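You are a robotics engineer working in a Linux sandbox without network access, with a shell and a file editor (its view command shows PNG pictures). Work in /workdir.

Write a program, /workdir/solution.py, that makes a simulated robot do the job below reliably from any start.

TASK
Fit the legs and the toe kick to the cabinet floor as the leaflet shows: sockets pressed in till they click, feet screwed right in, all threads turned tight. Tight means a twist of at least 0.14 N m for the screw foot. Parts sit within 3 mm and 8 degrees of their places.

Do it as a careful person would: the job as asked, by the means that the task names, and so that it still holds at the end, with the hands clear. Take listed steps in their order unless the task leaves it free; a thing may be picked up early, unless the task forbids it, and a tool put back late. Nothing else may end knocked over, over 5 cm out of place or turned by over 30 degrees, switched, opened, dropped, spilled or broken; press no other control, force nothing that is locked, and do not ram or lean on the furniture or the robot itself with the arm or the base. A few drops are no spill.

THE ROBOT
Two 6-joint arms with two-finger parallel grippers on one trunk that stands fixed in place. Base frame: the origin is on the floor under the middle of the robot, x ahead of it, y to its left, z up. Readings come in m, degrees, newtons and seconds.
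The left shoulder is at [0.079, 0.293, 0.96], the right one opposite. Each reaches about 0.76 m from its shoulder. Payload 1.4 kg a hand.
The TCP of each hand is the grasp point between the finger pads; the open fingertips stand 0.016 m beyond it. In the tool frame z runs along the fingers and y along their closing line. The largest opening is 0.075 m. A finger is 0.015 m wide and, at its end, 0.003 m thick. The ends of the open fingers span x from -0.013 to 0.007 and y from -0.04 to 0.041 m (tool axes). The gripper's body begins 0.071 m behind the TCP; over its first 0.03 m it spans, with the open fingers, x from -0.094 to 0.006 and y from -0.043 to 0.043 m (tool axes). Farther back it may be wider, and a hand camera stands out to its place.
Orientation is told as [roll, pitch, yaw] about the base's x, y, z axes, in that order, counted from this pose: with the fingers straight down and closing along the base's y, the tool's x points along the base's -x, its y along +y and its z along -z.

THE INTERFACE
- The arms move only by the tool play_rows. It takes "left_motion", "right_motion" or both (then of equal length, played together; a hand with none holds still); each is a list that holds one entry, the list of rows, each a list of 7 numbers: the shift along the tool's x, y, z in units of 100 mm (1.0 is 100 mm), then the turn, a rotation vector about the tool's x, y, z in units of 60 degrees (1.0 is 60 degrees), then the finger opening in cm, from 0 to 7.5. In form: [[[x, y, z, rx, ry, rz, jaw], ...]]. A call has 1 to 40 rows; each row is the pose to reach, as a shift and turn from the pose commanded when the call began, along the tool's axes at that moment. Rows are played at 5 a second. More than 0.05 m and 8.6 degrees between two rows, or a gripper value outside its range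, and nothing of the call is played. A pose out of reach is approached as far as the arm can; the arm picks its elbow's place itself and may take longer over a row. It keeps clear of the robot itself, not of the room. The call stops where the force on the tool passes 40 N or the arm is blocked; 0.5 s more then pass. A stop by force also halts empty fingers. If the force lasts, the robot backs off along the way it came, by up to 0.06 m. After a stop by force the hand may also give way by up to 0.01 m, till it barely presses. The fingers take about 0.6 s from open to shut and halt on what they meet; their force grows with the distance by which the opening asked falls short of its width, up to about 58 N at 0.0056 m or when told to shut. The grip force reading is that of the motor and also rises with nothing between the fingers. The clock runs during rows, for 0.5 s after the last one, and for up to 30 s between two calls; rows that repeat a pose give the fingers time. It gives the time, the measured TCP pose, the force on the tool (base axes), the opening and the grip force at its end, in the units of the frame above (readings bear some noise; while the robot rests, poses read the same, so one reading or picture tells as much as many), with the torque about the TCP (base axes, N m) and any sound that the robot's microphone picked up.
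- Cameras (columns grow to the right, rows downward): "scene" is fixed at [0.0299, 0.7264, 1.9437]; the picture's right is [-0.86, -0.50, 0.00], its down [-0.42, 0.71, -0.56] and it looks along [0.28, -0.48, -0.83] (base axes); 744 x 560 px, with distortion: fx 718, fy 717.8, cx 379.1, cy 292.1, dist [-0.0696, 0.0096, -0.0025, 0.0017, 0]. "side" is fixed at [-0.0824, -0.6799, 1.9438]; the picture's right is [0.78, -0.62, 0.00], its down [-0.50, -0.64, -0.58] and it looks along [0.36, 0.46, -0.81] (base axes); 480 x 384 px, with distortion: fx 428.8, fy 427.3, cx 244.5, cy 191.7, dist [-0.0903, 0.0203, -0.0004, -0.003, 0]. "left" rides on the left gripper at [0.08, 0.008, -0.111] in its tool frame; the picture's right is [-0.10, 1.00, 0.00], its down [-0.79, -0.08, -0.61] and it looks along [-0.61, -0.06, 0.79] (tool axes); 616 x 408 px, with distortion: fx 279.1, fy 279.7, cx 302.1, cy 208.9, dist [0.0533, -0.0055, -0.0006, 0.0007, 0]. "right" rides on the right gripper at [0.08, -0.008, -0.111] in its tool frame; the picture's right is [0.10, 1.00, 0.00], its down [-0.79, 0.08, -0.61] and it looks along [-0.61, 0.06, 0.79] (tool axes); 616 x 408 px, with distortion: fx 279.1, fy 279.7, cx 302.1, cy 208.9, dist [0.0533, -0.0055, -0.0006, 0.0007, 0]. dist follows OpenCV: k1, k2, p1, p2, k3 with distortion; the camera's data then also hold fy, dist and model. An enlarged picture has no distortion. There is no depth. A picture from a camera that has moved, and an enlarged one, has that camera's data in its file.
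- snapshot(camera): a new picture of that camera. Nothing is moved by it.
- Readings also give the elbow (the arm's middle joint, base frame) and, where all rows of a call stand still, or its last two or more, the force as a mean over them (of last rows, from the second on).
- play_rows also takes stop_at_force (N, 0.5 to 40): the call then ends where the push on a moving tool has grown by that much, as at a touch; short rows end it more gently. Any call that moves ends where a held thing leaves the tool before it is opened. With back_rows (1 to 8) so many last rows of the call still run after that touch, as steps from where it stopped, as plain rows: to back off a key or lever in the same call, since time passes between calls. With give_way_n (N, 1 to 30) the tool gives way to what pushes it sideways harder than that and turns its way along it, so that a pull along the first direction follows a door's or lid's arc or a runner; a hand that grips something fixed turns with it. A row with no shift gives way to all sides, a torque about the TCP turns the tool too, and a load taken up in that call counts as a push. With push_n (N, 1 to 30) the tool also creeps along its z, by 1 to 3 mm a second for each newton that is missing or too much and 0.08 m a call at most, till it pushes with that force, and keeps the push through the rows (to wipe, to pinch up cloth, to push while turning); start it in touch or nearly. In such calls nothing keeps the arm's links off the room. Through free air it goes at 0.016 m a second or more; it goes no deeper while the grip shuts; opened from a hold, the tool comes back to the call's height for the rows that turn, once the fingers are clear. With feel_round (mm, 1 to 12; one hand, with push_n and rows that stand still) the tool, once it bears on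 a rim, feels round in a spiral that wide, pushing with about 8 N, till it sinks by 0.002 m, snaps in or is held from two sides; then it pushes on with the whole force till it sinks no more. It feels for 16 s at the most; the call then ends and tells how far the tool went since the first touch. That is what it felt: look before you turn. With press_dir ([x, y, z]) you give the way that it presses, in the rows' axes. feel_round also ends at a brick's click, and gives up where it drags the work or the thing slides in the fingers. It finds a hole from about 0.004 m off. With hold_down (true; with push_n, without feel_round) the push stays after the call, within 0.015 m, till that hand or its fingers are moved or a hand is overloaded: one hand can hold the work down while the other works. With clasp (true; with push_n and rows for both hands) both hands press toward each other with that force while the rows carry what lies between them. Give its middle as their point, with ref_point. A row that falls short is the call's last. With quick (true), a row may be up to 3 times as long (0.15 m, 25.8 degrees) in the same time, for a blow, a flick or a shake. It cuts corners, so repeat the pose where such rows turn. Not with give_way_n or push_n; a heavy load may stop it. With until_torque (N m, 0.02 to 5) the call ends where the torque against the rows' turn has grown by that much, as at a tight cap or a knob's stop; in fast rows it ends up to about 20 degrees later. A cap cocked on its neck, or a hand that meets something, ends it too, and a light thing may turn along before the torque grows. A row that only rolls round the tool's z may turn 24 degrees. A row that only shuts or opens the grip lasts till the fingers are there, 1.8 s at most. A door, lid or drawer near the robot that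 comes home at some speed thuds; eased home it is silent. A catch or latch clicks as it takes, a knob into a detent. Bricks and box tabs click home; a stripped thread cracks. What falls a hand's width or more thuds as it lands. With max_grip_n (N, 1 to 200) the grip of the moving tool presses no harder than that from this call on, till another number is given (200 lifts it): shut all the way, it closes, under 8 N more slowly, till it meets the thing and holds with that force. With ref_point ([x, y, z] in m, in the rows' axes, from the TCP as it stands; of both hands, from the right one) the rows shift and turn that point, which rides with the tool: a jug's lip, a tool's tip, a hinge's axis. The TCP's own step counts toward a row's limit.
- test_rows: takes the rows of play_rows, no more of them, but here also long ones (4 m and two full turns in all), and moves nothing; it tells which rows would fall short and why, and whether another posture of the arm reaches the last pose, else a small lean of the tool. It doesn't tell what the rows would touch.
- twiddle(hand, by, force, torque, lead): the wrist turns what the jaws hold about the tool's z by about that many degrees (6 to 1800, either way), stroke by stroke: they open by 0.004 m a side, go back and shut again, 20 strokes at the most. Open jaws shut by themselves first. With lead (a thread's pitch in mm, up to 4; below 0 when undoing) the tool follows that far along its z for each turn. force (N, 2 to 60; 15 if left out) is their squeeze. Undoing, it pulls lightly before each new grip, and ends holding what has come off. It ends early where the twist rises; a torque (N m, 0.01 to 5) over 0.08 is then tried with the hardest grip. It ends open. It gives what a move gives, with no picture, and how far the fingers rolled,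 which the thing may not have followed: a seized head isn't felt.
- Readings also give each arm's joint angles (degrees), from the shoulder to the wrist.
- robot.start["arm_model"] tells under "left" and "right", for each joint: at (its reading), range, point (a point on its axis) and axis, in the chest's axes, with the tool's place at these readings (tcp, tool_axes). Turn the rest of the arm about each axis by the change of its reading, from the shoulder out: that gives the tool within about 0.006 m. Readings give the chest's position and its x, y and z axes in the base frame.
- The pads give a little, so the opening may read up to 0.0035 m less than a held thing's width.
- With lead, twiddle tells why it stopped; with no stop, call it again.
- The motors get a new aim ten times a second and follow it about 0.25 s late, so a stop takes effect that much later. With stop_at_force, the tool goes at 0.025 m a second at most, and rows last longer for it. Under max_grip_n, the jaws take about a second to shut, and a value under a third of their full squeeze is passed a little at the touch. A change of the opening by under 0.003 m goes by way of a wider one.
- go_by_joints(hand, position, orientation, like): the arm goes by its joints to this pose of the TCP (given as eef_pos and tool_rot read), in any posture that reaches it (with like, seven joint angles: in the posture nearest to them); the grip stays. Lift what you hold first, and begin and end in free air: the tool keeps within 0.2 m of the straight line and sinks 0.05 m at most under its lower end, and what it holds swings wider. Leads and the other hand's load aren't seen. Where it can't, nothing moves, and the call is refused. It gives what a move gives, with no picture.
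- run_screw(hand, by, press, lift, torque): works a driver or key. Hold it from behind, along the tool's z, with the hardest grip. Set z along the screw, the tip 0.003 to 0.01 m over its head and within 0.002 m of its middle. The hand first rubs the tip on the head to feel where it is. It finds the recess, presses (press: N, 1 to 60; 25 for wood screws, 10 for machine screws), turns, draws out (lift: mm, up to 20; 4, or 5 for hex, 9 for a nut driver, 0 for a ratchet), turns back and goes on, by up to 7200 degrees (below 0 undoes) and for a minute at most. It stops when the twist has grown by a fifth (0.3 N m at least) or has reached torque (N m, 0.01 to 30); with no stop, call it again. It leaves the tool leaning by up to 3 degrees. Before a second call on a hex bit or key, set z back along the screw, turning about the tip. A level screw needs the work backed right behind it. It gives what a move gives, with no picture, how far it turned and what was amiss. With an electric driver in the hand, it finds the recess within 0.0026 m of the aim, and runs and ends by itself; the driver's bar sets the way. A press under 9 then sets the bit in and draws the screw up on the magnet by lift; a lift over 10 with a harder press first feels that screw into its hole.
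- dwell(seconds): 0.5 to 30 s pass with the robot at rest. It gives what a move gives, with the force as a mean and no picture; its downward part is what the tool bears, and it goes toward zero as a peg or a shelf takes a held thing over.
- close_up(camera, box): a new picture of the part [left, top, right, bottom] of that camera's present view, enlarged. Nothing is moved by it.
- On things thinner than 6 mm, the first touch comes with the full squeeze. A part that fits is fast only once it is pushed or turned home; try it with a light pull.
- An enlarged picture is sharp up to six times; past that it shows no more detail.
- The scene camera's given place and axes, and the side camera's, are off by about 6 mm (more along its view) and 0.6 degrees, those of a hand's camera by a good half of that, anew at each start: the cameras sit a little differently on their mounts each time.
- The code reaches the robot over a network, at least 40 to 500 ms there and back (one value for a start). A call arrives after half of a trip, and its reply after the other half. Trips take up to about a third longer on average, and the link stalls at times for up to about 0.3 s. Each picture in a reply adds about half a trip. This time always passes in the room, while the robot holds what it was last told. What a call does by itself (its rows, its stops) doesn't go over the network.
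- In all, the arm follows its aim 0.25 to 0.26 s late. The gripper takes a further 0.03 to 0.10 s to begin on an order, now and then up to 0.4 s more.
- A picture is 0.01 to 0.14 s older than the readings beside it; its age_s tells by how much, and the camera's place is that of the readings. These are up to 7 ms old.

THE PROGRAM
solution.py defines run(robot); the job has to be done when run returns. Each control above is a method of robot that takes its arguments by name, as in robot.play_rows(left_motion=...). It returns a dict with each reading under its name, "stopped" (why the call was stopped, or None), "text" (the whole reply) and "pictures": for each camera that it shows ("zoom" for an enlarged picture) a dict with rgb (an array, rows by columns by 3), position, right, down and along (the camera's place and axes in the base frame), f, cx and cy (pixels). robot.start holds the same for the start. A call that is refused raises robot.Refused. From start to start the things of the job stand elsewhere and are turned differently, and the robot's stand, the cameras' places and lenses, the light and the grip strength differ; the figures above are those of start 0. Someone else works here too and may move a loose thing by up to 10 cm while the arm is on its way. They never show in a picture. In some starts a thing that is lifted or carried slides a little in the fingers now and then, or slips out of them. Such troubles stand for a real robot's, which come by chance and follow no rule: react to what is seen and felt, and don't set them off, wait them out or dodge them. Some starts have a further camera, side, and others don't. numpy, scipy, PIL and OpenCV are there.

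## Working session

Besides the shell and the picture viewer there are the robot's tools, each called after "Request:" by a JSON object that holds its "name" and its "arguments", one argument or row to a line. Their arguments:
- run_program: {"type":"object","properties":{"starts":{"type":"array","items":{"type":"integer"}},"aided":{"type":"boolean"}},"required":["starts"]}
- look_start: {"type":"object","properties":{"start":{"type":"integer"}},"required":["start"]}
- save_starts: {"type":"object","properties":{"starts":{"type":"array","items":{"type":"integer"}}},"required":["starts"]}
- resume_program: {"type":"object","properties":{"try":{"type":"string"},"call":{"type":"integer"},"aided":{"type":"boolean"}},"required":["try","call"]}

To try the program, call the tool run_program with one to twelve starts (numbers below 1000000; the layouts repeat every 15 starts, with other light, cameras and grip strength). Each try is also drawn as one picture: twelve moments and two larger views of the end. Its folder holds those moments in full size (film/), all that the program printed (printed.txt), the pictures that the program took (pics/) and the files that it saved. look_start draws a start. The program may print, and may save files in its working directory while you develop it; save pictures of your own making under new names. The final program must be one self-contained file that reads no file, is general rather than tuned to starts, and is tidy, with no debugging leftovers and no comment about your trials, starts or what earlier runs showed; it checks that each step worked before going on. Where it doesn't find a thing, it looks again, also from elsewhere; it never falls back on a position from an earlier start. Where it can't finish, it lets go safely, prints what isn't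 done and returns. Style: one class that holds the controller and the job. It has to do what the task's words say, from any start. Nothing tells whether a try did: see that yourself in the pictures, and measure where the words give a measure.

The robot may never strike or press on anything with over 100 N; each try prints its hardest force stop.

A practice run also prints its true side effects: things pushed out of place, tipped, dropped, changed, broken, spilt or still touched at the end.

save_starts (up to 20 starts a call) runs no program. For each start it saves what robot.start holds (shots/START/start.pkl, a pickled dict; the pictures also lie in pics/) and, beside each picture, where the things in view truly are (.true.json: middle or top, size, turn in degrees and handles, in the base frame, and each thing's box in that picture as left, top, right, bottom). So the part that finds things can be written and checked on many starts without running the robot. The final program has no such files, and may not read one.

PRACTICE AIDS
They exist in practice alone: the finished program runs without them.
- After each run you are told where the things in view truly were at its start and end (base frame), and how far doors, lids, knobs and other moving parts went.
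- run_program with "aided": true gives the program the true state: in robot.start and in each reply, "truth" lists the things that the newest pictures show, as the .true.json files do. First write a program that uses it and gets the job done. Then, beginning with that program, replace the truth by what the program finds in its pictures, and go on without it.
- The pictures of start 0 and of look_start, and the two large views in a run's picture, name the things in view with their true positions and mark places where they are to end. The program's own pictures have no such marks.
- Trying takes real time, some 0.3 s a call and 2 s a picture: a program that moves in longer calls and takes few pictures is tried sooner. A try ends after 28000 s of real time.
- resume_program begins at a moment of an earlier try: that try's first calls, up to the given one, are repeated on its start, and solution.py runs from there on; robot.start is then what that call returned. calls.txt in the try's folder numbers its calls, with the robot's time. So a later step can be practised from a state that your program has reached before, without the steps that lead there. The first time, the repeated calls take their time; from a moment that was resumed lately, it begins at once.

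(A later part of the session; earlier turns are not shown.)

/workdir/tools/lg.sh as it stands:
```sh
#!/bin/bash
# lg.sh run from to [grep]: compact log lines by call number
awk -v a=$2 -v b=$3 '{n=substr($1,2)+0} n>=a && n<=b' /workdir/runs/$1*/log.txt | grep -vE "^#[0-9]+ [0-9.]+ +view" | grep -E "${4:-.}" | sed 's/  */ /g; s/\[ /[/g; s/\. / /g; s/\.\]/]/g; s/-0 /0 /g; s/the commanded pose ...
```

```bash
cd /workdir; cat src/n_kick.py src/d_parts.py
```

```text
    # -------------------------------------------------------------------------------------------- the toe kick

    def room_shift(self):
        """The shift of the floor that best lets the toe kick stand on it clear of the robot's slab; None if none is needed.
        Nothing may be in the floor's way but a holder, which gives way a little."""
        ready = carry(KICK_READY, KICK.edges[::2, :3])
        if distances(ready, [self.slab()]).min() > 6 * MM:
            return None
        ways = lattice((-100, 100), (-100, 100), (0, 0), 4)[:, :3]
        costs = np.linalg.norm(ways, axis=1) + 4 * np.maximum(12 * MM - distances(ready + ways[:, None], [self.slab()]).min(1), 0)
        beside = [(thing.kind.shape, thing.pose) for thing in self.loose if not self.on_floor(thing)]
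        for shape, pose in beside + [body for body in self.fixtures.values() if body[0] is not BENCH]:
            points = carry(pose, shape.edges[::3, :3]) * (1, 1, 0)
            outside = np.maximum(np.subtract((FLOOR_X[0], FLOOR_Y[0]), points[:, :2] - ways[:, None, :2]),
                                 np.subtract(points[:, :2] - ways[:, None, :2], (FLOOR_X[1], FLOOR_Y[1])))
            pushed = np.maximum(2 * MM - outside.max(2).min(1), 0)
            costs += np.where(pushed > 35 * MM * (shape is HOLDER), 1 + pushed, pushed)
        way = ways[costs.argmin()]
        return way if np.linalg.norm(way) > 5 * MM else None

    def drag_floor(self, way):
        """Draws the floor some way over the bench by the foremost socket that a hand can take along, best with a pad
        behind it, and presses that socket down again."""
        self.drags += 1
        legs, poses = np.argsort(-LEGS @ way[:2]), grasps("socket")[0]
        tables = []
        for rank, socket in enumerate(self.fitted["socket", leg] for leg in legs):
            table = sum(grasp_table(self.arms, socket.kind, pose @ socket.pose, self.bodies(socket)) for pose in (np.eye(4), shift(*way)))
            tables.append(table + 30 * rank - 20 * np.abs((socket.pose @ poses)[..., :3, 1] @ unit(way)))
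        if np.isinf(tables).all():
            raise RuntimeError("no socket can be reached to shift the floor")
        rank, number, *best = np.unravel_index(np.argmin(tables), np.shape(tables))
        arm, socket = self.arms[number], self.fitted["socket", legs[rank]]
        arm.gap, hand = socket.kind.width + SPARE, socket.pose @ poses[tuple(best)]
        self.travel(arm, joints_for(arm, shift(z=RISE) @ hand)[0])
        self.close_on(arm, socket, hand)
        self.fitted["socket", legs[rank]], arm.load = socket, None
        self.surveyed, hand, trail = False, self.pose(arm), arm.trail
        for share in np.minimum(np.linspace(0.1, 1.6, 11), 1):
            self.move(arm, shift(*share * way) @ hand, 0.15)
            left = np.linalg.norm(way) - (self.pose(arm) - hand)[:3, 3] @ unit(way)
            if left < 2 * MM or np.linalg.norm(self.reading[f"{arm.name}_force"][:2]) > DRAG_FORCE:
                break
            self.trim(arm, 0.7)
        arm.trail = trail
        self.play(arm, arm.joints[None])
        end = self.pose(arm) @ inverse(hand) @ socket.pose
        self.refer_to(level(*end[:2, 3], socket.kind.seat, heading(end)) @ inverse(socket.pose))
        self.play(arm, arm.joints + np.outer((0.3, 0.6, 1, 1), self.leaning(arm, -UP * CLICK_FORCE, socket.pose[:3, 3])))
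        self.release(arm, RISE)

    def kick_grasp(self, kick, goal):
        """The arm and the grasp, at the middle of the toe kick's upper edge, that best take it to a goal. To reach it
        the hand may lean across it; it rights itself in the fingers. Gives the leaning grasp and the righted one."""
        side, pitch, tilt = np.array(list(itertools.product((-90, 90), range(-20, 41, 5), range(0, 37, 3)))).T * DEG
        edge, upright = shift(-kick.kind.width / 2, 0, kick.kind.grip), grasp_poses(np.zeros(3), side, pitch, BACKS[0])
        leaning, righted = edge @ spin(1, -tilt) @ upright, edge @ upright
        costs = np.array([pose_costs(arm, kick.pose @ leaning, KICK_GAP, self.bodies(kick), askew=45 * DEG)
                          + pose_costs(arm, goal @ righted, KICK_GAP, self.bodies(kick)) + (tilt / (8 * DEG)) ** 2 + 3 * pitch ** 2
                          for arm in self.arms])
        costs += self.random.uniform(0, min(self.setbacks, 3), costs.shape)
        number, best = np.unravel_index(costs.argmin(), costs.shape)
        if np.isinf(costs.min()):
            raise RuntimeError("the toe kick can't be reached")
        return self.arms[number], leaning[best], righted[best]

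    def see_kick(self, guess, spreads, screens):
        """The fit of the toe kick near a pose in the fixed cameras; None where they show too little of that place."""
        views = [self.photo(name, carry(guess, KICK.corners), 0.08) for name in self.stands]
        fit = best_of(fit_shape(views, KICK, guess, spread, screens, 6) for spread in spreads)
        return fit if fit and shows_enough(fit, KINDS["toe kick"]) else None

    def see_standing(self, kick):
        """Measures the standing toe kick anew. Tells whether it was seen."""
        height = max(ground_height(middle_of(kick)[None], self.grounds()[:1])[0], STAND_TOP)
        kick.pose = level(*kick.pose[:2, 3], height, heading(kick.pose))
        spreads = [resting_spread(kick.pose, size * MM, 0.2 * MM, 1.2 * DEG, 0, 0.15 * DEG) for size in (2.5, 7)]
        fit = self.see_kick(kick.pose, spreads, [*self.grounds(), *self.screens(kick)])
        if fit and fit.score > FOUND:
            kick.pose = fit.pose
        return fit and fit.score > FOUND

    def regard_kick(self, arm):
        """Measures how the toe kick hangs in the hand, whose own camera sees it only edge on."""
        if not self.holds(arm):
            raise RuntimeError("the toe kick has left the hand")
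        for _ in range(2):
            guess = self.load_pose(arm)
            fit = self.see_kick(guess, [held_spread(arm.load, scale) for scale in (1, 3)], self.screens())
            if fit and fit.score > FOUND:
                arm.load.grip = inverse(self.pose(arm)) @ fit.pose
            if not fit or fit.score > SURE or apart(fit.pose, guess) < 2 * MM:
                return

    def take_kick(self, kick, goal):
        """Takes the toe kick and lifts it free. Gives the arm."""
        arm, leaning, righted = self.kick_grasp(kick, goal)
        arm.gap = KICK_GAP
        self.travel(arm, joints_for(arm, shift(z=RISE) @ kick.pose @ leaning)[0])
        self.see_standing(kick)
        spread = np.r_[4 * MM, 0.3 * MM, 0.2 * MM, 0.05 * DEG, 0.2 * DEG, 1 * DEG]
        fit = fit_shape([self.photo(arm.name)], KICK, kick.pose, spread, self.screens(kick))
        if not fit or fit.score < FOUND:
            raise RuntimeError("the toe kick isn't where it was seen")
        kick.pose, hand = fit.pose, fit.pose @ leaning
        self.close_on(arm, kick, hand)
        arm.load.grip = inverse(righted @ from_twist(to_twist(inverse(arm.load.grip @ leaning)) * (1, 0, 1, 0, 1, 0)))
        arm.trail = arm.trail + self.leaning(arm, UP * KICK_WEIGHT, hand[:3, 3])
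        self.move(arm, shift(z=RISE) @ hand, 0.25)
        self.regard_kick(arm)
        return arm

    def put_kick(self, arm):
        """Stands the toe kick in the hand on the floor, in front of the legs."""
        self.travel(arm, self.load_joints(arm, shift(z=35 * MM) @ KICK_READY))
        self.trim(arm)
        self.regard_kick(arm)
        self.move(arm, shift(z=12 * MM) @ KICK_READY @ inverse(arm.load.grip), 0.2)
        self.settle(arm, 1.5 * MM)
        self.move(arm, shift(z=-1 * MM) @ KICK_READY @ inverse(arm.load.grip), 0.06)
        self.bear(arm, shift(z=-2 * MM) @ KICK_READY, KICK_WEIGHT)
        self.leave_kick(arm)

    def leave_kick(self, arm):
        """Lets go of the toe kick where it stands on the floor."""
        here = self.load_pose(arm)
        kick = SimpleNamespace(kind=arm.load.kind, pose=level(*here[:2, 3], FLOOR_TOP, heading(here)))
        self.loose.append(kick)
        arm.trail = arm.trail - self.leaning(arm, UP * KICK_WEIGHT, self.pose(arm)[:3, 3])
        self.release(arm, RISE + 10 * MM)
        self.park(arm)
        if not self.see_standing(kick):
            raise RuntimeError("the toe kick isn't seen standing")

    def stand_kick(self, kick):
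        self.put_kick(self.take_kick(kick, KICK_READY))

    def see_tabs(self):
        """Where the middle between the clips' tabs is."""
        clips = [self.fitted["clip", leg] for leg in FRONT_LEGS]
        for clip in clips:
            clip.pose = self.see_clip(clip)
        if max(abs(heading(clip.pose)) for clip in clips) > 5 * CLIP_SLACK:
            raise RuntimeError("a clip is turned aside under its foot")
        return np.mean([carry(clip.pose, [(-37.1 * MM, 0, 0)])[0] for clip in clips], 0)

    def hang_kick(self):
        """Does the next thing towards having the toe kick on the tabs, or sees that it is there."""
        for arm in self.arms:
            self.park(arm)
        self.follow_floor()
        kick = next(iter(self.things("toe kick")), None)
        if not kick:
            raise RuntimeError("the toe kick isn't to be seen standing")
        if apart(kick.pose, KICK_READY) > 35 * MM:
            return self.stand_kick(kick)
        seen, channels = self.see_standing(kick), np.array([(0, 0.12, 0), (0, -0.12, 0)])
        misses = np.abs(carry(kick.pose, channels) - carry(KICK_HOME, channels))
        self.kick_hung = seen and misses[:, 0].max() < 3.2 * MM and misses[:, 1].max() < (1.8 + 0.2 * self.hangings) * MM
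        if not self.kick_hung:
            home = shift(*self.see_tabs()[:2], FLOOR_TOP)
            arm = self.take_kick(kick, KICK_HOME)
            self.feel_onto_tabs(arm, home)
            self.centre_kick(arm)
            self.hangings += 1
            self.leave_kick(arm)

    def feel_onto_tabs(self, arm, home):
        """Tries wherever the channels most likely meet the tabs, until the toe kick slides down."""
        offsets = np.arange(-20, 21) * 0.4 * MM
        belief, drift = np.exp(-(offsets / MM) ** 2 / 3) + 0.05 * np.exp(-(offsets / MM) ** 2 / 24), 0.0
        for number in range(9):
            aim = offsets[ndimage.gaussian_filter1d(belief, 3).argmax()]
            over = shift(y=aim - drift, z=KICK_LIFT) @ home
            self.move(arm, shift(x=-15 * MM, z=15 * MM) @ over @ inverse(arm.load.grip), 0.3)
            if number:
                self.regard_kick(arm)
            stuck = self.slide_kick(arm, over)
            if stuck is None:
                return
            reached = stuck[1, 3] - home[1, 3]
            drift = np.clip(drift + 0.5 * (reached - aim), -3 * MM, 3 * MM)
            belief *= 1 - 0.7 / (1 + np.exp((np.abs(offsets - reached) - 1.5 * MM) / (0.3 * MM)))
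        raise RuntimeError("the toe kick doesn't go down on the tabs")

    def slide_kick(self, arm, over):
        """Leans the toe kick's back lightly against the tabs and lowers it to the floor. Where it sticks, it is lifted
        again, and that pose is given."""
        for back, share in ((9 * MM, 0.8), (3 * MM, 0.6)):
            self.move(arm, shift(x=-back, z=back) @ over @ inverse(arm.load.grip), 0.12)
            self.trim(arm, share)
        push, down = self.leaning(arm, np.array([1.5, 0, 0]), over[:3, 3]), self.leaning(arm, -UP * 2, self.pose(arm)[:3, 3])
        self.follow(arm, self.load_joints(arm, over) + np.outer((0.3, 0.6, 1), push))
        start = over
        for drop, least in ((17 * MM, 11 * MM), (KICK_LIFT + 3 * MM, KICK_LIFT - 5 * MM)):
            end = shift(z=-drop) @ over
            self.follow(arm, self.load_joints(arm, blend(start, end, np.linspace(0.15, 1, 7))) + push + down)
            start, here = end, self.load_pose(arm)
            if here[2, 3] > over[2, 3] - least:
                self.follow(arm, self.load_joints(arm, blend(here, shift(z=5 * MM) @ over, np.linspace(0, 1, 5))))
                return here
        return None

    def centre_kick(self, arm):
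        """Shifts the hung toe kick along its length, the clips turning with it, until it is flush with the floor's sides."""
        self.play(arm, arm.joints[None])
        self.regard_kick(arm)
        goal = self.pose(arm)[1, 3] - self.load_pose(arm)[1, 3]
        for _ in range(6):
            miss = goal - self.pose(arm)[1, 3]
            if abs(miss) > 0.8 * MM:
                self.move(arm, shift(y=np.clip(miss, -2.5 * MM, 2.5 * MM)) @ true_pose(arm, arm.aim), 0.1)

    # ------------------------------------------------------------------------------------------------- the job

    def clear_view(self, middle):
        self.choose_parks(middle)
        for arm in self.arms:
            self.park(arm)
            self.renew_order(arm)

    def prepare(self):
        """Finds the floor and the leaflet, and learns the arms' errors."""
        if not self.framed:
            self.clear_view((0.42, 0, 0))
            self.find_floor()
        self.clear_view((0, 0, 0))
        if "leaflet" not in self.fixtures:
            self.find_leaflet()
        self.follow_floor()
        for arm in self.arms:
            if len(arm.sightings) < 5:
                self.calibrate(arm)
                self.park(arm, blind=True)
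                if self.follow_floor() > 3 * MM:
                    arm.sightings = []
                if len(arm.sightings) < 5 and self.setbacks < 4:
                    raise RuntimeError(f"the {arm.name} arm's errors couldn't be measured")
        self.ready = True

    def let_go(self, arm):
        """After a setback: sets down what the hand still holds, or just opens it, and rises clear."""
        if self.holds(arm) and not hasattr(arm.load, "troubled"):
            arm.load.troubled, kind = True, arm.load.kind
            height = 60 * MM if kind.large else kind.entry + HOVER
            self.move(arm, shift(z=max(height - self.load_pose(arm)[2, 3], 5 * MM)) @ self.pose(arm), 0.3)
            if kind.large:
                self.put_kick(arm)
            else:
                self.set_down(arm, self.prospects(kind, True, False, (), ()))
        arm.load = None
        if self.pose(arm)[2, 3] < 0.17:
            arm.trail = np.zeros(6)
            self.play(arm, arm.joints[None])
            self.set_gap(arm, arm.gap or self.width(arm) + SPARE)
            self.follow(arm, self.rows_along(arm, way_up(arm, arm.aim, 0.18 - self.pose(arm)[2, 3], 0), 0.5))

    def still_to_do(self):
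        steps = [f"{len(self.open_legs(name))} x {name}" for name in LEG_PARTS if self.open_legs(name)]
        steps += [f"{len(LEGS) - len(self.tight)} x screwing a foot tight"] * (len(self.tight) < len(LEGS))
        return steps + ["the toe kick"] * (not self.kick_hung)

    def next_step(self):
        """Does the next thing in the leaflet's order."""
        slack = [leg for name, leg in self.fitted if name == "foot" and leg not in self.tight]
        names = [name for name in LEG_PARTS if self.open_legs(name)]
        way = self.room_shift() if names[:1] == ["tube"] and self.drags < 4 else None
        if way is not None:
            self.drag_floor(way)
        elif slack:
            self.screw(slack[0])
        elif names:
            self.advance(names[0])
        else:
            self.hang_kick()

    def work(self):
        """Works through the job; after each setback it lets go, looks at everything anew and goes on from there."""
        steps = 0
        while self.still_to_do() and self.setbacks <= MOST_SETBACKS and steps < MOST_STEPS:
            try:
                if self.surveyed:
                    steps += 1
                    self.next_step()
                else:
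                    for arm in self.arms:
                        self.let_go(arm)
                    if not self.ready:
                        self.prepare()
                    self.survey()
                    self.surveyed = True
            except (RuntimeError, ValueError, self.robot.Refused) as trouble:
                self.setbacks, self.surveyed = self.setbacks + 1, False
                print(f"Setback: {trouble}.")
        for arm in self.arms:
            for step in (self.let_go, self.let_go, self.park):
                try:
                    step(arm)
                except (RuntimeError, ValueError, self.robot.Refused) as trouble:
                    print(f"While clearing the {arm.name} hand: {trouble}.")
        print(f"Not done: {', '.join(self.still_to_do())}." if self.still_to_do() else "The legs and the toe kick are fitted.")


def finger_shape():
    """One finger in the tool's axes, with its pad in the plane y = 0."""
    rings = [(16, -10, 4, 3), (-5, -16, 6, 8), (-35, -35, 7, 20), (-55, -50, 8, 29), (-71, -100, 8, 29)]
    corners = [np.array([(x, y, z) for x in (near, far) for y in (0, thick)]) * MM for z, near, far, thick in rings]
    return SimpleNamespace(solids=[convex(np.vstack(pair)) for pair in zip(corners, corners[1:])])


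FINGER = finger_shape()
PALM = prism(box((-94, 7), (-45, 45)), -101, -62, spacing=200)


def gripper_screens(tcp, gap):
    return [(PALM, tcp), (FINGER, tcp @ shift(y=gap / 2)), (FINGER, tcp @ shift(y=-gap / 2) @ np.diag([1.0, -1.0, 1.0, 1.0]))]


# Each part's origin is the middle of its lowest face as it is fitted; the clip's tab points along -x.
SOCKET = joined(prism(square(53.2), 10, 13.5), prism(square(39.5), 13.5, 37), prism(square(19.8), 14, 37, solid=False),
                *(prism(disc(7, 12) + peg / MM, 0, 10) for peg in PEGS))
TUBE = joined(prism(disc(34), 20, 91), prism(disc(26.8), 20, 91, solid=False), prism(square(17.6), 0, 20, spacing=1.5))
FOOT = joined(prism(disc(54.2), 26.5, 41.3), prism(disc(23.8, 24), 0, 26.5),
              prism(disc(45.3), 41, 42, solid=False), prism(disc(40.8), 41, 42, solid=False))
CLIP = joined(prism(disc(42.5), 0, 18), prism(disc(35.4), 0, 18, solid=False), prism(box((-34.3, -20.5), (-4, 4)), 0, 18),
              prism(np.array([(-10.7, 0), (10.7, 0), (10.7, 12), (6, 18), (-6, 18), (-10.7, 12)]), -37.1, -34.3,
                    spin(2, np.pi / 2) @ spin(0, np.pi / 2)))
TAB_POINTS = np.array([*itertools.product((-33, -30, -27, -24), (0,), (4, 9, 14)),
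                       *itertools.product((-35.7,), (-7, -4, 4, 7), (3, 7, 11))]) * MM  # inside the clip's neck and tab
ORANGE = 1.5  # a clip shows more than this much red to its green, the bench less
# The toe kick's origin is the middle of its back's lower edge; its channels face +x.
KICK = joined(prism(box((-16, 0), (-180, 180)), 0, 100, spacing=6),
              *(prism(box((0, depth), sorted((y + side * inner, y + side * outer))), low, high, spacing=5)
                for y in (-120, 120) for side in (-1, 1)
                for depth, inner, outer, low, high in ((7, 5.8, 15.2, 11.5, 58), (0.6, 15.2, 25.6, 15, 54.5))))
STAND_TOP = 6 * MM
STAND_SHAPE = joined(prism(box((-38, 22), (-92, 92)), -6, 0, spacing=20),
                     *(prism(box((-28, 12), (y - 14, y + 14)), 0, 20, spacing=20) for y in (-70, 70)))
POCKETS = np.array([(x, y, 6 * MM) for x in (-45 * MM, 45 * MM) for y in (-45 * MM, 45 * MM)])
HOLDER = joined(prism(square(160), 0, 24, spacing=6), *(prism(disc(27, 16) + pocket[:2] / MM, 6, 24, solid=False) for pocket in POCKETS))
LEG_HOLES = joined(*(prism(disc(8, 12) + peg / MM, 17, 18, solid=False) for peg in PEGS))
FLOOR = joined(prism(box(np.divide(FLOOR_X, MM), np.divide(FLOOR_Y, MM)), 0, FLOOR_TOP / MM, spacing=8))
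LEAFLET = joined(prism(box((0, 0.5), (-210, 210)), 4, 301, spin(1, 30 * DEG), spacing=12),
                 prism(box((2, 200), (-210, 210)), 0, 1, spacing=12))
LEAFLET_ROOM = joined(prism(np.array([(0, 0), (200, 0), (152, 263)]), -213, 213, spin(0, np.pi / 2), spacing=600))
# The bench, with the room that is left to the equipment beside the job.
BENCH = joined(prism(square(3000), -50, 0, spacing=3000), prism(box((80, 600), (500, 1000)), 0, 55, spacing=3000))


def make_kind(name, shape, count, colour, turns, tilts, middle, **lengths):
    """A kind of thing: how many there are, under how many turns it looks alike (0 if round), the tilts (degrees) at
    which it can rest and the height of its middle. The fingers take it at the height grip, where it has its width.
    It first meets its leg at the height entry, sinks by dip at least where it finds the opening, and goes down to seat."""
    return SimpleNamespace(name=name, shape=shape, count=count, colour=colour, turns=turns, tilts=tilts, middle=middle * MM,
                           large=bool(np.ptp(shape.corners[:, 1]) > 0.1), **{key: value * MM for key, value in lengths.items()})


KINDS = {kind.name: kind for kind in (
    make_kind("floor", FLOOR, 1, None, 1, (0,), 9),
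    make_kind("leaflet", LEAFLET, 1, None, 1, (0,), 0),
    make_kind("holder", HOLDER, 2, None, 4, (0,), 12),
    make_kind("toe kick", KICK, 1, "grey", 1, (0,), 50, width=16, grip=83),
    make_kind("socket", SOCKET, 4, "grey", 4, (0, 106, 180), 22, width=39.5, grip=29, entry=18, seat=9, dip=1.3),
    make_kind("tube", TUBE, 4, "grey", 4, (0, 90, 180), 55, width=34, grip=67, entry=46, seat=24.5, dip=2),
    make_kind("clip", CLIP, 2, "orange", 1, (0,), 9, width=42.5, grip=14, entry=115.5, seat=46, dip=2),
    make_kind("foot", FOOT, 4, "grey", 0, (0, 60, 90, 180), 32, width=54.2, grip=35, entry=115.5, seat=111, dip=2.3))}
LEG_PARTS = ("socket", "tube", "clip", "foot")
LARGE_THINGS = ("holder", "toe kick")
THREAD_PITCH = 5 * MM
FOOT_HOME = 96 * MM
OVER_FOOT = 140 * MM  # a hand that would hold a foot this high is clear of one on its tube
CLIP_SLACK = 3 * DEG  # how far a clip's tab may point aside
TIGHT = 0.42  # N m, well over the twist that counts as tight
KICK_WEIGHT = 4.0  # N
CLICK_FORCE = 20.0  # N
DRAG_FORCE = 18.0  # N, well over what it takes to slide the floor
KICK_GAP = 55 * MM
KICK_LIFT = 40 * MM  # this high, the channels are over the tabs and the lower edge still meets them
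KICK_HOME = shift(-112.5 * MM, 0, FLOOR_TOP)
KICK_READY = shift(-134 * MM, 0, FLOOR_TOP)  # where the toe kick is stood before it is hung
```

```bash
cd /workdir; tools/lg.sh 023_start101 423 486 | cut -c1-190
```

```text
#423 655.6 fit97 see_foot<screw FOOT v[119] moved [0.3 -0.5 -1.4 -0.1 0.4 0 ] at [76.6 -119 94.6 -0.1 0.4 0 ] score 0.89 n 141
#423 655.6 fit98 see_foot<screw FOOT v[119] moved [0.2 -0.5 -8.7 -0.2 0.5 0 ] at [76.5 -119.1 94.8 -0.2 0.5 0 ] score 0.88 n 141
#423 655.6 fit99 see_foot<screw FOOT v[119] moved [-1.1 -1.5 -6.3 0.7 -2.1 0 ] at [75.2 -120 104.7 0.7 -2.1 0 ] score 0.56 n 141
#423 655.6 STEP 3 x foot real 1657 cpu 130
#424 661.0 r travel<go_over 12 tcp [174 -296.6 82.9] off [-0.2 1.7 3.1 -0.3 -0.1 0 ] F [-7.4 0.3 -0.1] T [-0.03 -0.11 0.08] gap 72.0 0.1
#425 661.0 fit100 refit<look_closely FOOT v[120] moved [5.7 -2.4 3.2 -0.1 0 0.7] at [185.2 -300.8 0.2 -0.3 -0.3 0.8] score 0.83 n 136
#426 662.4 r travel<go_over 2 tcp [180 -298.1 85.5] off [0.1 2.6 2.5 0 -0.4 -0.1] F [-4.4 0.2 1 ] T [0.04 -0.02 0.03] gap 72.0 0.0
#426 662.4 GRASP right foot [185 -301 32] pitch 30 joints [-1 47 88 13 2 -1]
#427 663.4 r move<close_on 2 tcp [179.9 -301.1 71.4] off [0 -0.4 1.9 -0.2 -0.1 0.1] F [0.2 1.1 -0.1] T [0 0.02 -0.04] gap 72.0 0.0
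#428 665.0 r move<close_on 5 tcp [180.2 -301.3 38.8] off [0.2 -0.6 0.8 0 0 0.2] F [0.6 0 0.2] T [-0.02 0.02 0 ] gap 72.0 0.1
#429 666.5 r set_gap<close_on 1 tcp [180.4 -301.7 37.6] off [0.5 -1 -0.3 0 0.1 0.2] F [-0.3 0.2 1.6] T [-0.05 0.06 -0.02] gap 52.2 54.9
#430 668.0 r move<fetch 5 load [180.1 -300.1 35.2] off [-3.9 -0.3 -10.3 0 1.2 0.1] F [-6.7 -1.3 0.1] T [0.05 -0.11 0.04] gap 52.2 55.1
#431 668.0 fit101 regard_load<fetch FOOT v[121] moved [0.5 0.3 1 0.2 -0.3 0 ] at [180.9 -299.8 37.1 -0.1 0.5 0.8] score 0.82 n 101
#432 672.4 r travel<take_aim 17 load [74.7 118.1 141.9] off [-0.1 -1.9 1.4 -0.1 0.2 -0.3] F [0.4 1.7 0.4] T [-0.04 0.05 0.02] gap 52.2 54.9
#433 672.4 fit102 regard_load<take_aim FOOT v[122] moved [0.4 0.5 -0.4 0.1 0 -0.1] at [75.8 119.2 141.9 0.2 0.1 44.6] score 0.78 n 101
#433 672.4 fit103 take_aim<deliver TUBE v[122] moved [1.9 3.2 0.1 -0.4 0.4 0 ] at [76.4 123.4 24.6 -0.4 0.4 0.1] score 0.83 n 97
#434 674.2 r tap<feel_in 4 load [73.4 125.5 114.6] off [0.7 -2.3 -4.8 -0.2 0.5 0.1] F [2.5 2.4 0.6] T [-0.01 0.02 0 ] gap 52.2 54.5
#435 675.4 r tap<feel_in 3 load [74.2 124.5 110.7] off [8.9 5 18.1 2 -2.6 0 ] F [4.7 4.5 6.9] T [-0.15 0.25 0.06] gap 52.2 55.0
#435 675.4 tap tap [1.2 -3.4 -4.8]
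#436 677.0 r tap<feel_in 4 load [75 125.2 113.5] off [-1.3 0.3 -4 -0.6 0.2 0 ] F [2.9 3.5 -1.1] T [-0.04 -0.04 0 ] gap 52.2 55.2
#437 678.4 r tap<feel_in 3 load [74.6 123.7 110 ] off [6.2 6.3 19.4 2.2 -2.6 0 ] F [-8.5 -7.3 -0.1] T [0.02 -0.05 -0.07] gap 52.2 54.7
#437 678.4 tap tap [-1.9 -1.7 -3.5]
#438 679.8 r tap<feel_in 4 load [75.7 124.7 116.4] off [-1.6 -0.5 -1.1 -0.5 0.2 -0.1] F [0.8 0.2 0 ] T [-0.04 -0.01 0.02] gap 52.2 54.6
#439 680.9 r tap<feel_in 3 load [74.4 125 110.7] off [5.1 7.4 20.1 2.4 -2.5 0.1] F [7.2 7.1 6.4] T [-0.24 0.17 0.08] gap 52.2 55.0
#439 680.9 tap tap [-3 -0.5 -2.8]
#440 682.3 r tap<feel_in 4 load [76.7 125.3 116.4] off [-1.5 0.4 -1.1 -0.3 0.3 0.1] F [1.9 2.4 -1.2] T [-0.01 0.03 0 ] gap 52.2 54.7
#441 683.7 r tap<feel_in 3 load [75 124.6 111.2] off [4.7 7.4 20.5 2.3 -2.4 0.2] F [8.9 8.2 4.5] T [-0.1 0.16 0.04] gap 52.2 55.1
#441 683.7 tap tap [-3.4 -0.5 -2.3]
#442 685.1 r tap<feel_in 4 load [77.1 125.7 122.1] off [-2.2 0.9 4.6 -0.1 0.1 0.1] F [0.3 0.6 0.9] T [-0.05 0.06 -0.03] gap 52.2 55.1
#443 686.4 r tap<feel_in 3 load [76.5 124.4 110.9] off [5.2 7.3 20.3 2.5 -2.6 0.2] F [7 7.2 5 ] T [-0.2 0.25 -0.04] gap 52.2 54.7
#443 686.4 tap tap [-3 -0.4 -2.6]
#444 687.8 r tap<feel_in 4 load [77.9 125.7 112.9] off [-1.7 1.8 -4.5 -0.3 0.4 0.1] F [-2.8 -2.5 -0.9] T [-0.03 0.02 -0.03] gap 52.2 55.0
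#445 689.0 r tap<feel_in 3 load [77.1 124 110.3] off [5.3 7.4 19.6 2.4 -2.3 0.1] F [6.2 7.8 5.7] T [-0.16 0.18 -0.02] gap 52.2 54.9
#445 689.0 tap tap [-2.8 -0.2 -3.2]
#446 690.4 r tap<feel_in 4 load [78.1 124.5 115.7] off [-1.2 1.1 -1.8 0.2 0 0.2] F [2.1 2.4 -0.6] T [-0.05 0.02 0.01] gap 52.2 54.9
#447 691.5 r tap<feel_in 3 load [76.5 123.4 111 ] off [5.4 8 20.3 2.6 -2.5 0.2] F [5.3 6.1 4.4] T [-0.1 0.12 -0.01] gap 52.2 54.9
#447 691.5 tap tap [-2.8 0.2 -2.5]
#448 692.9 r tap<feel_in 4 load [77.6 124.1 114.2] off [-3 -1 -3.3 -0.1 0.4 0.1] F [3.5 4.2 -0.2] T [-0.08 0.07 0 ] gap 52.2 54.6
#449 694.1 r tap<feel_in 3 load [77.6 123.8 111.2] off [5.1 6.6 20.8 2.3 -2.2 0.3] F [5.6 5.7 5.4] T [-0.08 0.11 0.02] gap 52.2 54.7
#449 694.1 tap tap [-3.3 -1.4 -2.3]
#450 695.5 r tap<feel_in 4 load [79 125.3 122.2] off [-1.6 -0.8 4.7 -0.1 0.4 0.1] F [-0.1 1.1 0.9] T [-0.08 0.1 0.01] gap 52.2 55.2
#451 696.7 r tap<feel_in 3 load [77.7 124.2 110.8] off [5.1 5.9 20.3 2.4 -2.2 0.3] F [4.9 5.6 7.1] T [-0.16 0.18 -0.04] gap 52.2 54.9
#451 696.7 tap tap [-3.2 -2 -2.7]
#452 698.1 r tap<feel_in 4 load [79.5 125.6 113.3] off [-1 -1.3 -4.2 -0.2 0.4 0.2] F [6.9 8.1 -0.5] T [-0.12 0.13 0 ] gap 52.2 54.8
#453 699.3 r tap<feel_in 3 load [78 124.4 110.7] off [5.6 5.4 20.2 2.3 -2.1 0.1] F [4.8 3.3 6.4] T [-0.13 0.21 0.01] gap 52.2 55.0
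#453 699.3 tap tap [-2.7 -2.6 -2.8]
#454 700.7 r tap<feel_in 4 load [79.2 125.2 114.8] off [0.3 1.1 -2.7 0.1 0.1 0.3] F [7.4 8.8 2.2] T [-0.1 0.17 -0.06] gap 52.2 54.1
#455 701.9 r tap<feel_in 3 load [77.8 123.8 111.1] off [6.8 7.5 20.4 2.6 -2.6 0 ] F [7.2 7 4.5] T [-0.06 0.11 -0.03] gap 52.2 55.1
#455 701.9 tap tap [-1.2 -0.2 -2.4]
#456 703.3 r tap<feel_in 4 load [78.6 124.3 121.2] off [0 0.6 3.6 0.5 -0.4 0.1] F [-5.8 -5.7 -2.3] T [-0.01 0.07 -0.03] gap 52.2 55.0
#457 704.5 r tap<feel_in 3 load [77.3 123.4 110.8] off [7.1 7.9 20.2 2.6 -2.5 0.1] F [3.5 4.6 4.7] T [-0.03 0.14 0 ] gap 52.2 54.8
#457 704.5 tap tap [-1 0 -2.7]
#458 705.9 r tap<feel_in 4 load [79.9 125.7 115.9] off [0.9 -0.9 -1.6 -0.1 0.2 -0.1] F [2.6 2.4 -0.9] T [-0.08 0.07 -0.01] gap 52.2 55.2
#459 707.0 r tap<feel_in 3 load [77.9 124.7 111.2] off [6.8 6 20.6 2.3 -2.2 -0.1] F [5.8 6.3 5 ] T [-0.11 0.16 -0.01] gap 52.2 54.8
#459 707.0 tap tap [-1.3 -2 -2.3]
#460 708.4 r tap<feel_in 4 load [79.3 125 116.4] off [1.7 1.6 -1.1 0 -0.1 -0.1] F [-4 -3.1 -1.6] T [-0.01 0.04 0 ] gap 52.2 54.3
#461 709.6 r tap<feel_in 3 load [77.5 123.3 110.7] off [7.8 7.6 19.9 2.5 -2.8 -0.1] F [5.5 6 7.2] T [-0.07 0.24 0.01] gap 52.2 54.7
#461 709.6 tap tap [0.1 -0.2 -2.8]
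#462 711.0 r tap<feel_in 4 load [78.7 124.7 120.1] off [1.5 1.3 2.6 0.5 -0.6 0 ] F [0.9 2.1 -0.2] T [-0.03 0.05 -0.02] gap 52.2 54.8
#463 712.2 r tap<feel_in 3 load [76.7 122.8 110 ] off [7.9 7.7 19.2 2.6 -2.7 0 ] F [-3.5 -4.3 2 ] T [0.03 0.03 -0.05] gap 52.2 55.0
#463 712.2 tap tap [-0.1 -0.2 -3.5]
#463 712.2 RESULT feel_in False
#464 713.6 r move<deliver 4 load [75.9 122.3 130.2] off [7.3 7.4 9 2.2 -2.4 0 ] F [-0.9 -1.1 -0.7] T [0.1 -0.07 0.02] gap 52.2 54.8
#465 714.8 r travel<take_aim 2 load [73.1 119.5 133.4] off [-1.5 -0.1 -7 -0.6 0.7 0 ] F [10.5 10.5 1.7] T [-0.04 0.07 -0.01] gap 52.2 55.0
#466 714.8 fit104 regard_load<take_aim FOOT v[123] moved [-0.3 -0.2 0.1 0 0.2 0 ] at [72.7 119.5 134 -0.2 1.1 45 ] score 0.72 n 100
#466 714.8 fit105 take_aim<deliver TUBE v[123] moved [-2.7 -2.2 0 1 -0.8 0 ] at [71.7 118.1 24.5 1 -0.8 0.1] score 0.56 n 92
#467 716.6 r tap<feel_in 4 load [68.6 117.8 131.9] off [1.8 -3 12.4 0.5 -0.3 0 ] F [2.7 2.4 4.2] T [-0.19 0.21 0 ] gap 52.2 54.9
#468 717.8 r tap<feel_in 3 load [72.7 125.1 129.6] off [13.1 12.1 36.5 4.3 -4.4 0.1] F [1.4 1.2 8.9] T [-0.2 0.3 0.02] gap 52.2 55.2
#468 717.8 tap tap [6.1 4.7 14.1]
#469 719.2 r tap<feel_in 4 load [69 120 132] off [0.3 4.8 8.4 0.8 -1.1 0 ] F [1.1 0.9 2.8] T [-0.09 0.07 -0.01] gap 52.2 55.2
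#470 720.4 r tap<feel_in 3 load [68.3 118.5 130.2] off [7.8 11 32.9 3.6 -3.8 0.1] F [3.6 4.5 8.4] T [-0.19 0.2 -0.04] gap 52.2 54.9
#470 720.4 tap tap [0.3 3.8 10.7]
#471 721.8 r tap<feel_in 4 load [68.1 117.3 131.8] off [-1.3 3.1 8.3 0.6 -0.7 0 ] F [1.5 2 5.9] T [-0.1 0.18 0.04] gap 52.2 55.3
#472 723.0 r tap<feel_in 3 load [67.8 117.3 129.7] off [6.7 10.6 32.5 3.6 -3.4 0.1] F [0.6 2 10.4] T [-0.22 0.25 0.01] gap 52.2 54.7
#472 723.0 tap tap [-1.1 3.4 10.2]
#473 724.3 r tap<feel_in 4 load [71.3 116.6 131.4] off [1 2.5 7.8 0.8 -0.5 0.1] F [2.9 3.1 7.1] T [-0.17 0.25 0.03] gap 52.2 54.8
#474 725.5 r tap<feel_in 3 load [71.1 116.9 129.5] off [8.5 10.3 32.2 3.9 -3.8 0.2] F [4.4 5.2 11.4] T [-0.26 0.33 0 ] gap 52.2 54.6
#474 725.5 tap tap [1.1 3.3 10 ]
#475 726.9 r tap<feel_in 4 load [72.3 117.4 130.7] off [2.4 3.5 7 1.4 -1.1 0.2] F [0.3 1.6 4.6] T [-0.1 0.2 -0.03] gap 52.2 55.3
#476 728.1 r tap<feel_in 3 load [73.6 119.4 129.3] off [11.5 13.2 32 4.5 -4.3 0.1] F [4 4.6 12.7] T [-0.24 0.28 -0.01] gap 52.2 55.1
#476 728.1 tap tap [4.3 6.4 9.8]
#477 729.5 r tap<feel_in 4 load [72.2 116.9 130 ] off [3.7 3.2 6.4 1.1 -1 0 ] F [2 1.2 6.2] T [-0.16 0.24 0.04] gap 52.2 54.4
#478 731.0 r tap<feel_in 3 load [72.6 116.8 127.9] off [11.8 10.7 30.4 4.1 -4.3 0 ] F [-7.9 -7.2 8.5] T [-0.14 0.17 0.03] gap 52.2 54.8
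#478 731.0 tap tap [4.8 3.8 8.4]
#479 732.4 r tap<feel_in 4 load [59.7 103.8 102.4] off [-5.9 -7.8 -20.9 -2.2 2.2 -0.1] F [-0.3 -0.5 0.3] T [0.02 0.02 -0.01] gap 52.2 54.8
#480 733.6 r tap<feel_in 3 load [60.3 104.2 100.5] off [2.5 0.3 3.4 0.4 -0.5 -0.1] F [-8.3 -7.3 0.4] T [-0.01 -0.05 -0.06] gap 52.2 55.0
#480 733.6 tap tap [-6.7 -8.9 -19 ]
#480 733.6 RESULT feel_in True
#481 734.4 r release<leave_on_leg 1 load [60.8 104.3 100.5] off [-0.1 0.2 0 -0.1 0 0 ] F [-5.7 -6.7 -0.3] T [-0.01 0.04 -0.01] gap 52.2 54.6
#482 735.3 r set_gap<release 1 tcp [56.8 98.9 130.4] off [-2.5 -1.9 -7.1 -0.6 0.7 -0.1] F [-0.8 -1.7 0.2] T [0.03 0 -0.04] gap 72.0 0.0
#483 736.7 r move<release 4 tcp [57.5 100.1 158.1] off [-1.8 -0.8 -8.8 -0.5 0.6 0 ] F [-1.9 -1.8 -1 ] T [-0.02 -0.01 -0.05] gap 72.0 0.0
#484 736.7 fit106 leave_on_leg<deliver FOOT v[124] moved [-0.1 -0.1 -2.4 0.7 -0.3 0.3] at [60.1 104.1 108.6 0.5 -0.6 45.2] score 0.23 n 119
#484 736.7 TROUBLE in next_step RuntimeError("the foot isn't seen on its leg") ['next_step:2440', 'next_step:2347', 'advance:1805', 'deliver:1854', 'leave_on_leg:1951']
#485 737.8 r let_go<work 1 tcp [57.3 100.6 158.4] off [-0.2 0.9 0.3 0.1 -0.1 0 ] F [1.3 -0.2 -0.8] T [0.07 -0.04 0.04] gap 72.0 0.0
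#486 738.6 r set_gap<let_go 1 tcp [57.1 100.1 158.4] off [-0.4 0.4 0.2 0.1 0 0.1] F [-0.7 -1 -1.2] T [0.01 0 0.01] gap 72.0 0.1
```

```bash
cd /workdir; cat > /tmp/foot_taps.py <<'E'
import re,glob,sys
import numpy as np
for f in sorted(glob.glob('runs/02[23]_start*/log.txt')):
    lines=open(f).read().split('\n')
    cur=None; out=[]
    for l in lines:
        if 'regard_load<take_aim' in l:
            cur=[] if 'FOOT' in l else None
            seen=None
        elif cur is not None and 'take_aim<deliver' in l and ' fit' in l:
            m=re.search(r'at \[([^\]]*)\]',l); 
            if m: seen=np.array(m.group(1).split(),float)
        elif cur is not None and re.search(r'tap<feel_in\S* +3 ',l):
            m=re.search(r'load \[([^\]]*)\]',l); cur.append(np.array(m.group(1).split(),float))
        elif cur is not None and 'RESULT feel_in' in l:
            c=np.array(cur)
            out.append(('T' if 'True' in l else 'F')+' '+' '.join('%.1f@%.0f'%(p[2]-115.5,np.hypot(*(p[:2]-c[-1,:2]))) for p in c[:7]))
            cur=None
    print(f.split('/')[1][4:],' | '.join(out))
E
python3 /tmp/foot_taps.py
```

```text
start60 T -1.4@6 -5.4@0 | T -0.8@5 -5.4@0 | F -1.2@7 -1.7@2 -1.2@3 -2.1@2 -1.0@2 -2.0@3 -1.5@5 | T -0.6@6 -0.6@3 -0.6@3 -0.6@3 -4.3@0 | T -0.9@12 -1.8@6 -5.5@0
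start63 T -1.8@3 -7.0@0 | T -1.1@2 -6.0@0 | T -2.3@5 -7.1@0 | T -2.2@5 -6.9@0
start66 T -5.8@0 | T -1.0@4 -1.4@3 -2.5@4 -5.4@0 | T -1.1@4 -5.2@0 | T -0.7@6 -0.4@5 -0.2@3 -3.6@0
start67 T -1.1@5 -5.7@0 | T -0.4@5 -4.9@0 | T -2.0@5 -6.8@0 | T 0.7@7 0.5@3 0.6@3 0.1@1 -3.4@0
start70 T -1.0@3 -5.5@0 | T -1.4@4 -6.0@0 | T -2.0@5 -6.4@0 | T -1.2@4 -5.0@0
start73 T -1.2@4 -5.6@0 | T -0.8@4 -0.9@2 -5.8@0 | T -0.9@7 -1.1@2 -5.1@0 | T -0.4@5 -0.8@2 -4.6@0
start74 
start79 T -1.0@4 -4.8@0 | T -0.6@3 -6.1@0 | T -1.4@5 -6.3@0 | T -0.7@6 -5.5@0
start83 T -1.3@5 -6.4@0 | T -2.2@4 -6.6@0 | T -0.8@5 -6.1@0 | T -2.1@1 -6.1@0
start84 T -0.6@4 -5.1@0 | T -1.4@5 -0.1@3 -0.2@2 -0.8@4 -0.5@3 -5.6@0 | T -1.4@7 -1.2@3 -1.3@3 -1.4@2 -6.5@0 | T 1.4@11 0.9@1 -4.0@0
start86 T -1.0@4 -6.5@0 | T -0.4@6 -1.3@6 -1.2@4 -5.6@0 | T -2.0@4 -6.7@0 | T 0.6@8 -3.9@0
start87 T -0.7@3 -4.3@0 | T -1.0@4 -1.6@4 -3.9@0 | T -2.0@2 -6.1@0 | T -2.6@7 -2.2@5 -5.5@0
start100 T -0.5@4 -5.0@0 | T -0.1@2 -4.7@0 | T -1.5@4 -6.1@0 | T 0.5@5 -4.1@0
start101 T -1.1@3 -5.8@0 | F -4.8@3 -5.5@2 -4.8@3 -4.3@2 -4.6@2 -5.2@1 -4.5@1 | T 14.1@24 14.7@16 14.2@15 14.0@17 13.8@20 12.4@18 -15.0@0 | T -20.3@0
start102 T -1.6@6 -5.4@0 | T 1.7@4 -3.6@0 | T -1.9@5 -5.9@0 | T -2.2@5 -5.5@0
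start103 T -1.3@3 -6.2@0 | T -0.3@2 -2.0@3 -6.3@0 | T -2.1@6 -1.9@2 -2.1@1 -2.3@4 -2.3@2 -1.6@2 -6.7@0 | T -0.6@8 -0.8@5 -4.7@0
start104 T -1.3@2 -5.2@0 | T -5.6@0 | T 0.0@9 -4.0@0 | T -5.7@0
start105 T -0.7@6 -5.9@0 | T -2.5@5 -6.7@0 | T 0.2@3 -5.0@0 | T 1.9@8 -2.9@0
start106 T -1.5@4 -6.3@0 | T -2.2@4 -6.5@0 | T -2.2@3 -6.8@0 | F -4.5@2 -5.0@0 -5.4@0 -5.3@1 -5.7@1 -5.5@1 -5.8@1 | T -6.5@0
start107 T -2.3@4 -6.6@0 | T -1.7@6 -6.8@0 | T -2.9@6 -7.4@0 | T -6.1@0
start109 T -1.4@6 -2.8@4 -5.8@0 | T -5.0@0 | T -1.7@4 -5.4@0 | T -1.4@7 -1.8@4 -6.0@0
start112 T -1.5@3 -5.7@0 | T -1.1@4 -5.7@0 | T -2.1@4 -7.1@0 | T 0.1@8 -4.3@0
start113 T -0.5@4 -1.2@3 -5.7@0 | T -1.7@6 -6.2@0 | T -3.0@5 -7.2@0 | T -1.3@5 -0.7@3 -2.0@4 -1.5@5 -1.0@3 -1.5@5 -0.7@4
start114 T -0.9@6 -5.6@0 | T 0.2@6 -5.1@0 | T -1.2@3 -6.1@0 | F -4.1@4 -4.2@3 -3.7@3 -4.1@2 -3.7@2 -4.0@1 -4.0@3
```

```bash
cd /workdir; grep -nE 'STEP|TROUBLE|RESULT (tighten|feel_in)|!!' runs/023_start114/log.txt | cut -c1-170 | tail -42
```

```text
217:#157 262.1 STEP 3 x tube real 772 cpu 71
240:#172 294.9 RESULT feel_in True
246:#176 298.7 STEP 2 x tube real 836 cpu 73
309:#218 364.9 RESULT feel_in False
325:#228 378.1 RESULT feel_in True
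331:#232 381.8 STEP 1 x tube real 1010 cpu 76
352:#245 407.4 RESULT feel_in True
358:#249 411.1 STEP 2 x clip real 1074 cpu 79
383:#266 443.5 RESULT feel_in True
396:#275 452.7 STEP 1 x clip real 1167 cpu 82
430:#298 497.6 STEP 1 x clip real 1275 cpu 92
466:#328 538.3 STEP 1 x clip real 1383 cpu 112
502:#358 596.8 STEP 1 x clip real 1517 cpu 143
528:#376 655.3 RESULT feel_in True
541:#385 667.6 STEP 4 x foot real 1607 cpu 146
564:#400 692.7 RESULT feel_in True
570:#404 696.3 STEP 3 x foot real 1666 cpu 149
629:#456 798.0 RESULT tighten True
635:#458 799.7 STEP 3 x foot real 1891 cpu 150
658:#473 824.7 RESULT feel_in True
664:#477 828.5 STEP 2 x foot real 1939 cpu 153
730:#536 946.9 RESULT tighten True
736:#538 948.6 STEP 2 x foot real 2191 cpu 155
760:#554 978.0 RESULT feel_in True
766:#558 981.6 STEP 1 x foot real 2246 cpu 157
822:#607 1077.4 RESULT tighten True
828:#609 1079.1 STEP 1 x foot real 2458 cpu 159
864:#639 1119.7 STEP 1 x foot real 2549 cpu 166
926:#680 1191.4 RESULT feel_in False
932:#683 1194.1 TROUBLE in next_step RuntimeError("the leg isn't where it was seen") ['next_step:2440', 'next_step:2347', 'advance:1805', 'deliver:1852', 'take_aim:1870']
937:#687 1203.8     r move<set_down 6 load [-115.2  340.7   95. ] off [ 0.3  0.2  0.3  0.1 -0.   0. ] F [ 0.4  0.9 -1.2] T [ 0.08 -0.03 -0.04] gap 52.2 55.2 q [65 45 86 -
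938:#687 1203.8 TROUBLE in let_go RuntimeError('the right arm was stopped: stopped in row 6 (right hand): the arm was blocked; the commanded pose is now the measured one'
981:#726 1324.4 STEP 1 x tube real 3002 cpu 273
988:#730 1335.9 TROUBLE in next_step RuntimeError("the tube isn't where it was seen") ['next_step:2440', 'next_step:2347', 'advance:1803', 'fetch:1674', 'look_closely:166
989:#731 1337.7     l let_go<work 1 tcp [-119.9  314.6  120.6] off [ 0.5  0.4  0.6  0.  -0.2  0.2] F [-1.3 -0.2 -0.4] T [ 0.   -0.05  0.04] gap 51.9 0.0 q [-10  -4 137  2
1031:#769 1457.3 STEP 1 x tube real 3256 cpu 368
1038:#773 1470.8 TROUBLE in next_step RuntimeError("the tube isn't where it was seen") ['next_step:2440', 'next_step:2347', 'advance:1803', 'fetch:1674', 'look_closely:16
1079:#810 1582.0 STEP 1 x tube real 3497 cpu 459
1086:#814 1594.7 STEP 1 x tube real 3512 cpu 461
1087:#814 1594.7 TROUBLE in next_step RuntimeError('no tube can be brought to its place') ['next_step:2440', 'next_step:2347', 'advance:1802', 'make_way:1841']
1125:#848 1697.8 STEP 1 x tube real 3728 cpu 553
1126:#848 1697.8 TROUBLE in next_step RuntimeError('no tube can be brought to its place') ['next_step:2440', 'next_step:2347', 'advance:1802', 'make_way:1841']
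```

```bash
cd /workdir; for n in 100 102 103 104 105 106 107 109 112 113; do echo == $n $(tail -1 runs/023_start$n/log.txt | cut -c1-20); grep -E 'TROUBLE|RESULT feel_in False' runs/023_start$n/log.txt | cut -c1-250; done
```

```text
== 100 #634 1031.7 fit144
== 102 #738 1328.5 fit166
#566 1033.5 TROUBLE in next_step RuntimeError('the right arm was stopped: right hand out of reach, approached as far as the arm can') ['next_step:2440', 'next_step:2347', 'advance:1803', 'fetch:1672', 'go_over:1665', 'travel:1260', 'follow:1230']
== 103 #707 1175.1 fit161
#584 983.8 TROUBLE in next_step RuntimeError('there is no clear way for the left arm') ['next_step:2440', 'next_step:2347', 'advance:1803', 'fetch:1672', 'go_over:1665', 'travel:1258']
== 104 #813 1239.6 fit165
#239 358.9 RESULT feel_in False
#272 401.4 RESULT feel_in False
#324 473.8 RESULT feel_in False
#357 516.5 RESULT feel_in False
== 105 #700 1136.8 fit156
== 106 #1016 1588.1 fit18
#208 312.4 RESULT feel_in False
#241 356.9 RESULT feel_in False
#292 425.9 RESULT feel_in False
#325 470.1 RESULT feel_in False
#376 542.9 RESULT feel_in False
#409 587.1 RESULT feel_in False
#888 1391.1 RESULT feel_in False
== 107 #1140 1737.0 fit22
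#239 321.4 TROUBLE in next_step RuntimeError("the socket isn't seen on its leg") ['next_step:2440', 'next_step:2347', 'advance:1805', 'deliver:1854', 'leave_on_leg:1951']
#278 375.2 TROUBLE in next_step RuntimeError("the socket isn't where it was seen") ['next_step:2440', 'next_step:2347', 'advance:1803', 'fetch:1674', 'look_closely:1660']
#303 414.6 TROUBLE in next_step RuntimeError('the socket has left the hand') ['next_step:2440', 'next_step:2347', 'advance:1805', 'deliver:1852', 'take_aim:1865', 'regard_load:1735']
#366 502.7 TROUBLE in next_step RuntimeError("the tube isn't where it was seen") ['next_step:2440', 'next_step:2347', 'advance:1803', 'fetch:1674', 'look_closely:1660']
#482 709.4 RESULT feel_in False
#515 753.1 RESULT feel_in False
#565 823.8 RESULT feel_in False
#598 867.8 RESULT feel_in False
#654 942.7 RESULT feel_in False
#657 945.4 TROUBLE in next_step RuntimeError("the leg isn't where it was seen") ['next_step:2440', 'next_step:2347', 'advance:1805', 'deliver:1852', 'take_aim:1870']
== 109 #837 1365.4 fit169
#204 309.5 RESULT feel_in False
#237 353.1 RESULT feel_in False
#394 603.0 TROUBLE in next_step RuntimeError("the hand didn't get down to the clip") ['next_step:2440', 'next_step:2347', 'advance:1803', 'fetch:1681', 'close_on:2456', 'close_on:1718']
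#417 652.3 TROUBLE in next_step RuntimeError("the hand didn't get down to the clip") ['next_step:2440', 'next_step:2347', 'advance:1803', 'fetch:1681', 'close_on:2456', 'close_on:1718']
== 112 #814 1171.1 fit184
#170 226.4 TROUBLE in next_step RuntimeError("the socket isn't seen on its leg") ['next_step:2440', 'next_step:2347', 'advance:1805', 'deliver:1854', 'leave_on_leg:1951']
#208 272.0 TROUBLE in next_step RuntimeError("the socket isn't seen on its leg") ['next_step:2440', 'next_step:2347', 'advance:1805', 'deliver:1854', 'leave_on_leg:1951']
== 113 #800 1361.8 fit169
#551 927.7 TROUBLE in next_step RuntimeError("the foot isn't where it was seen") ['next_step:2440', 'next_step:2347', 'advance:1805', 'deliver:1856', 'set_down:1788', 'look_closely:1660']
```

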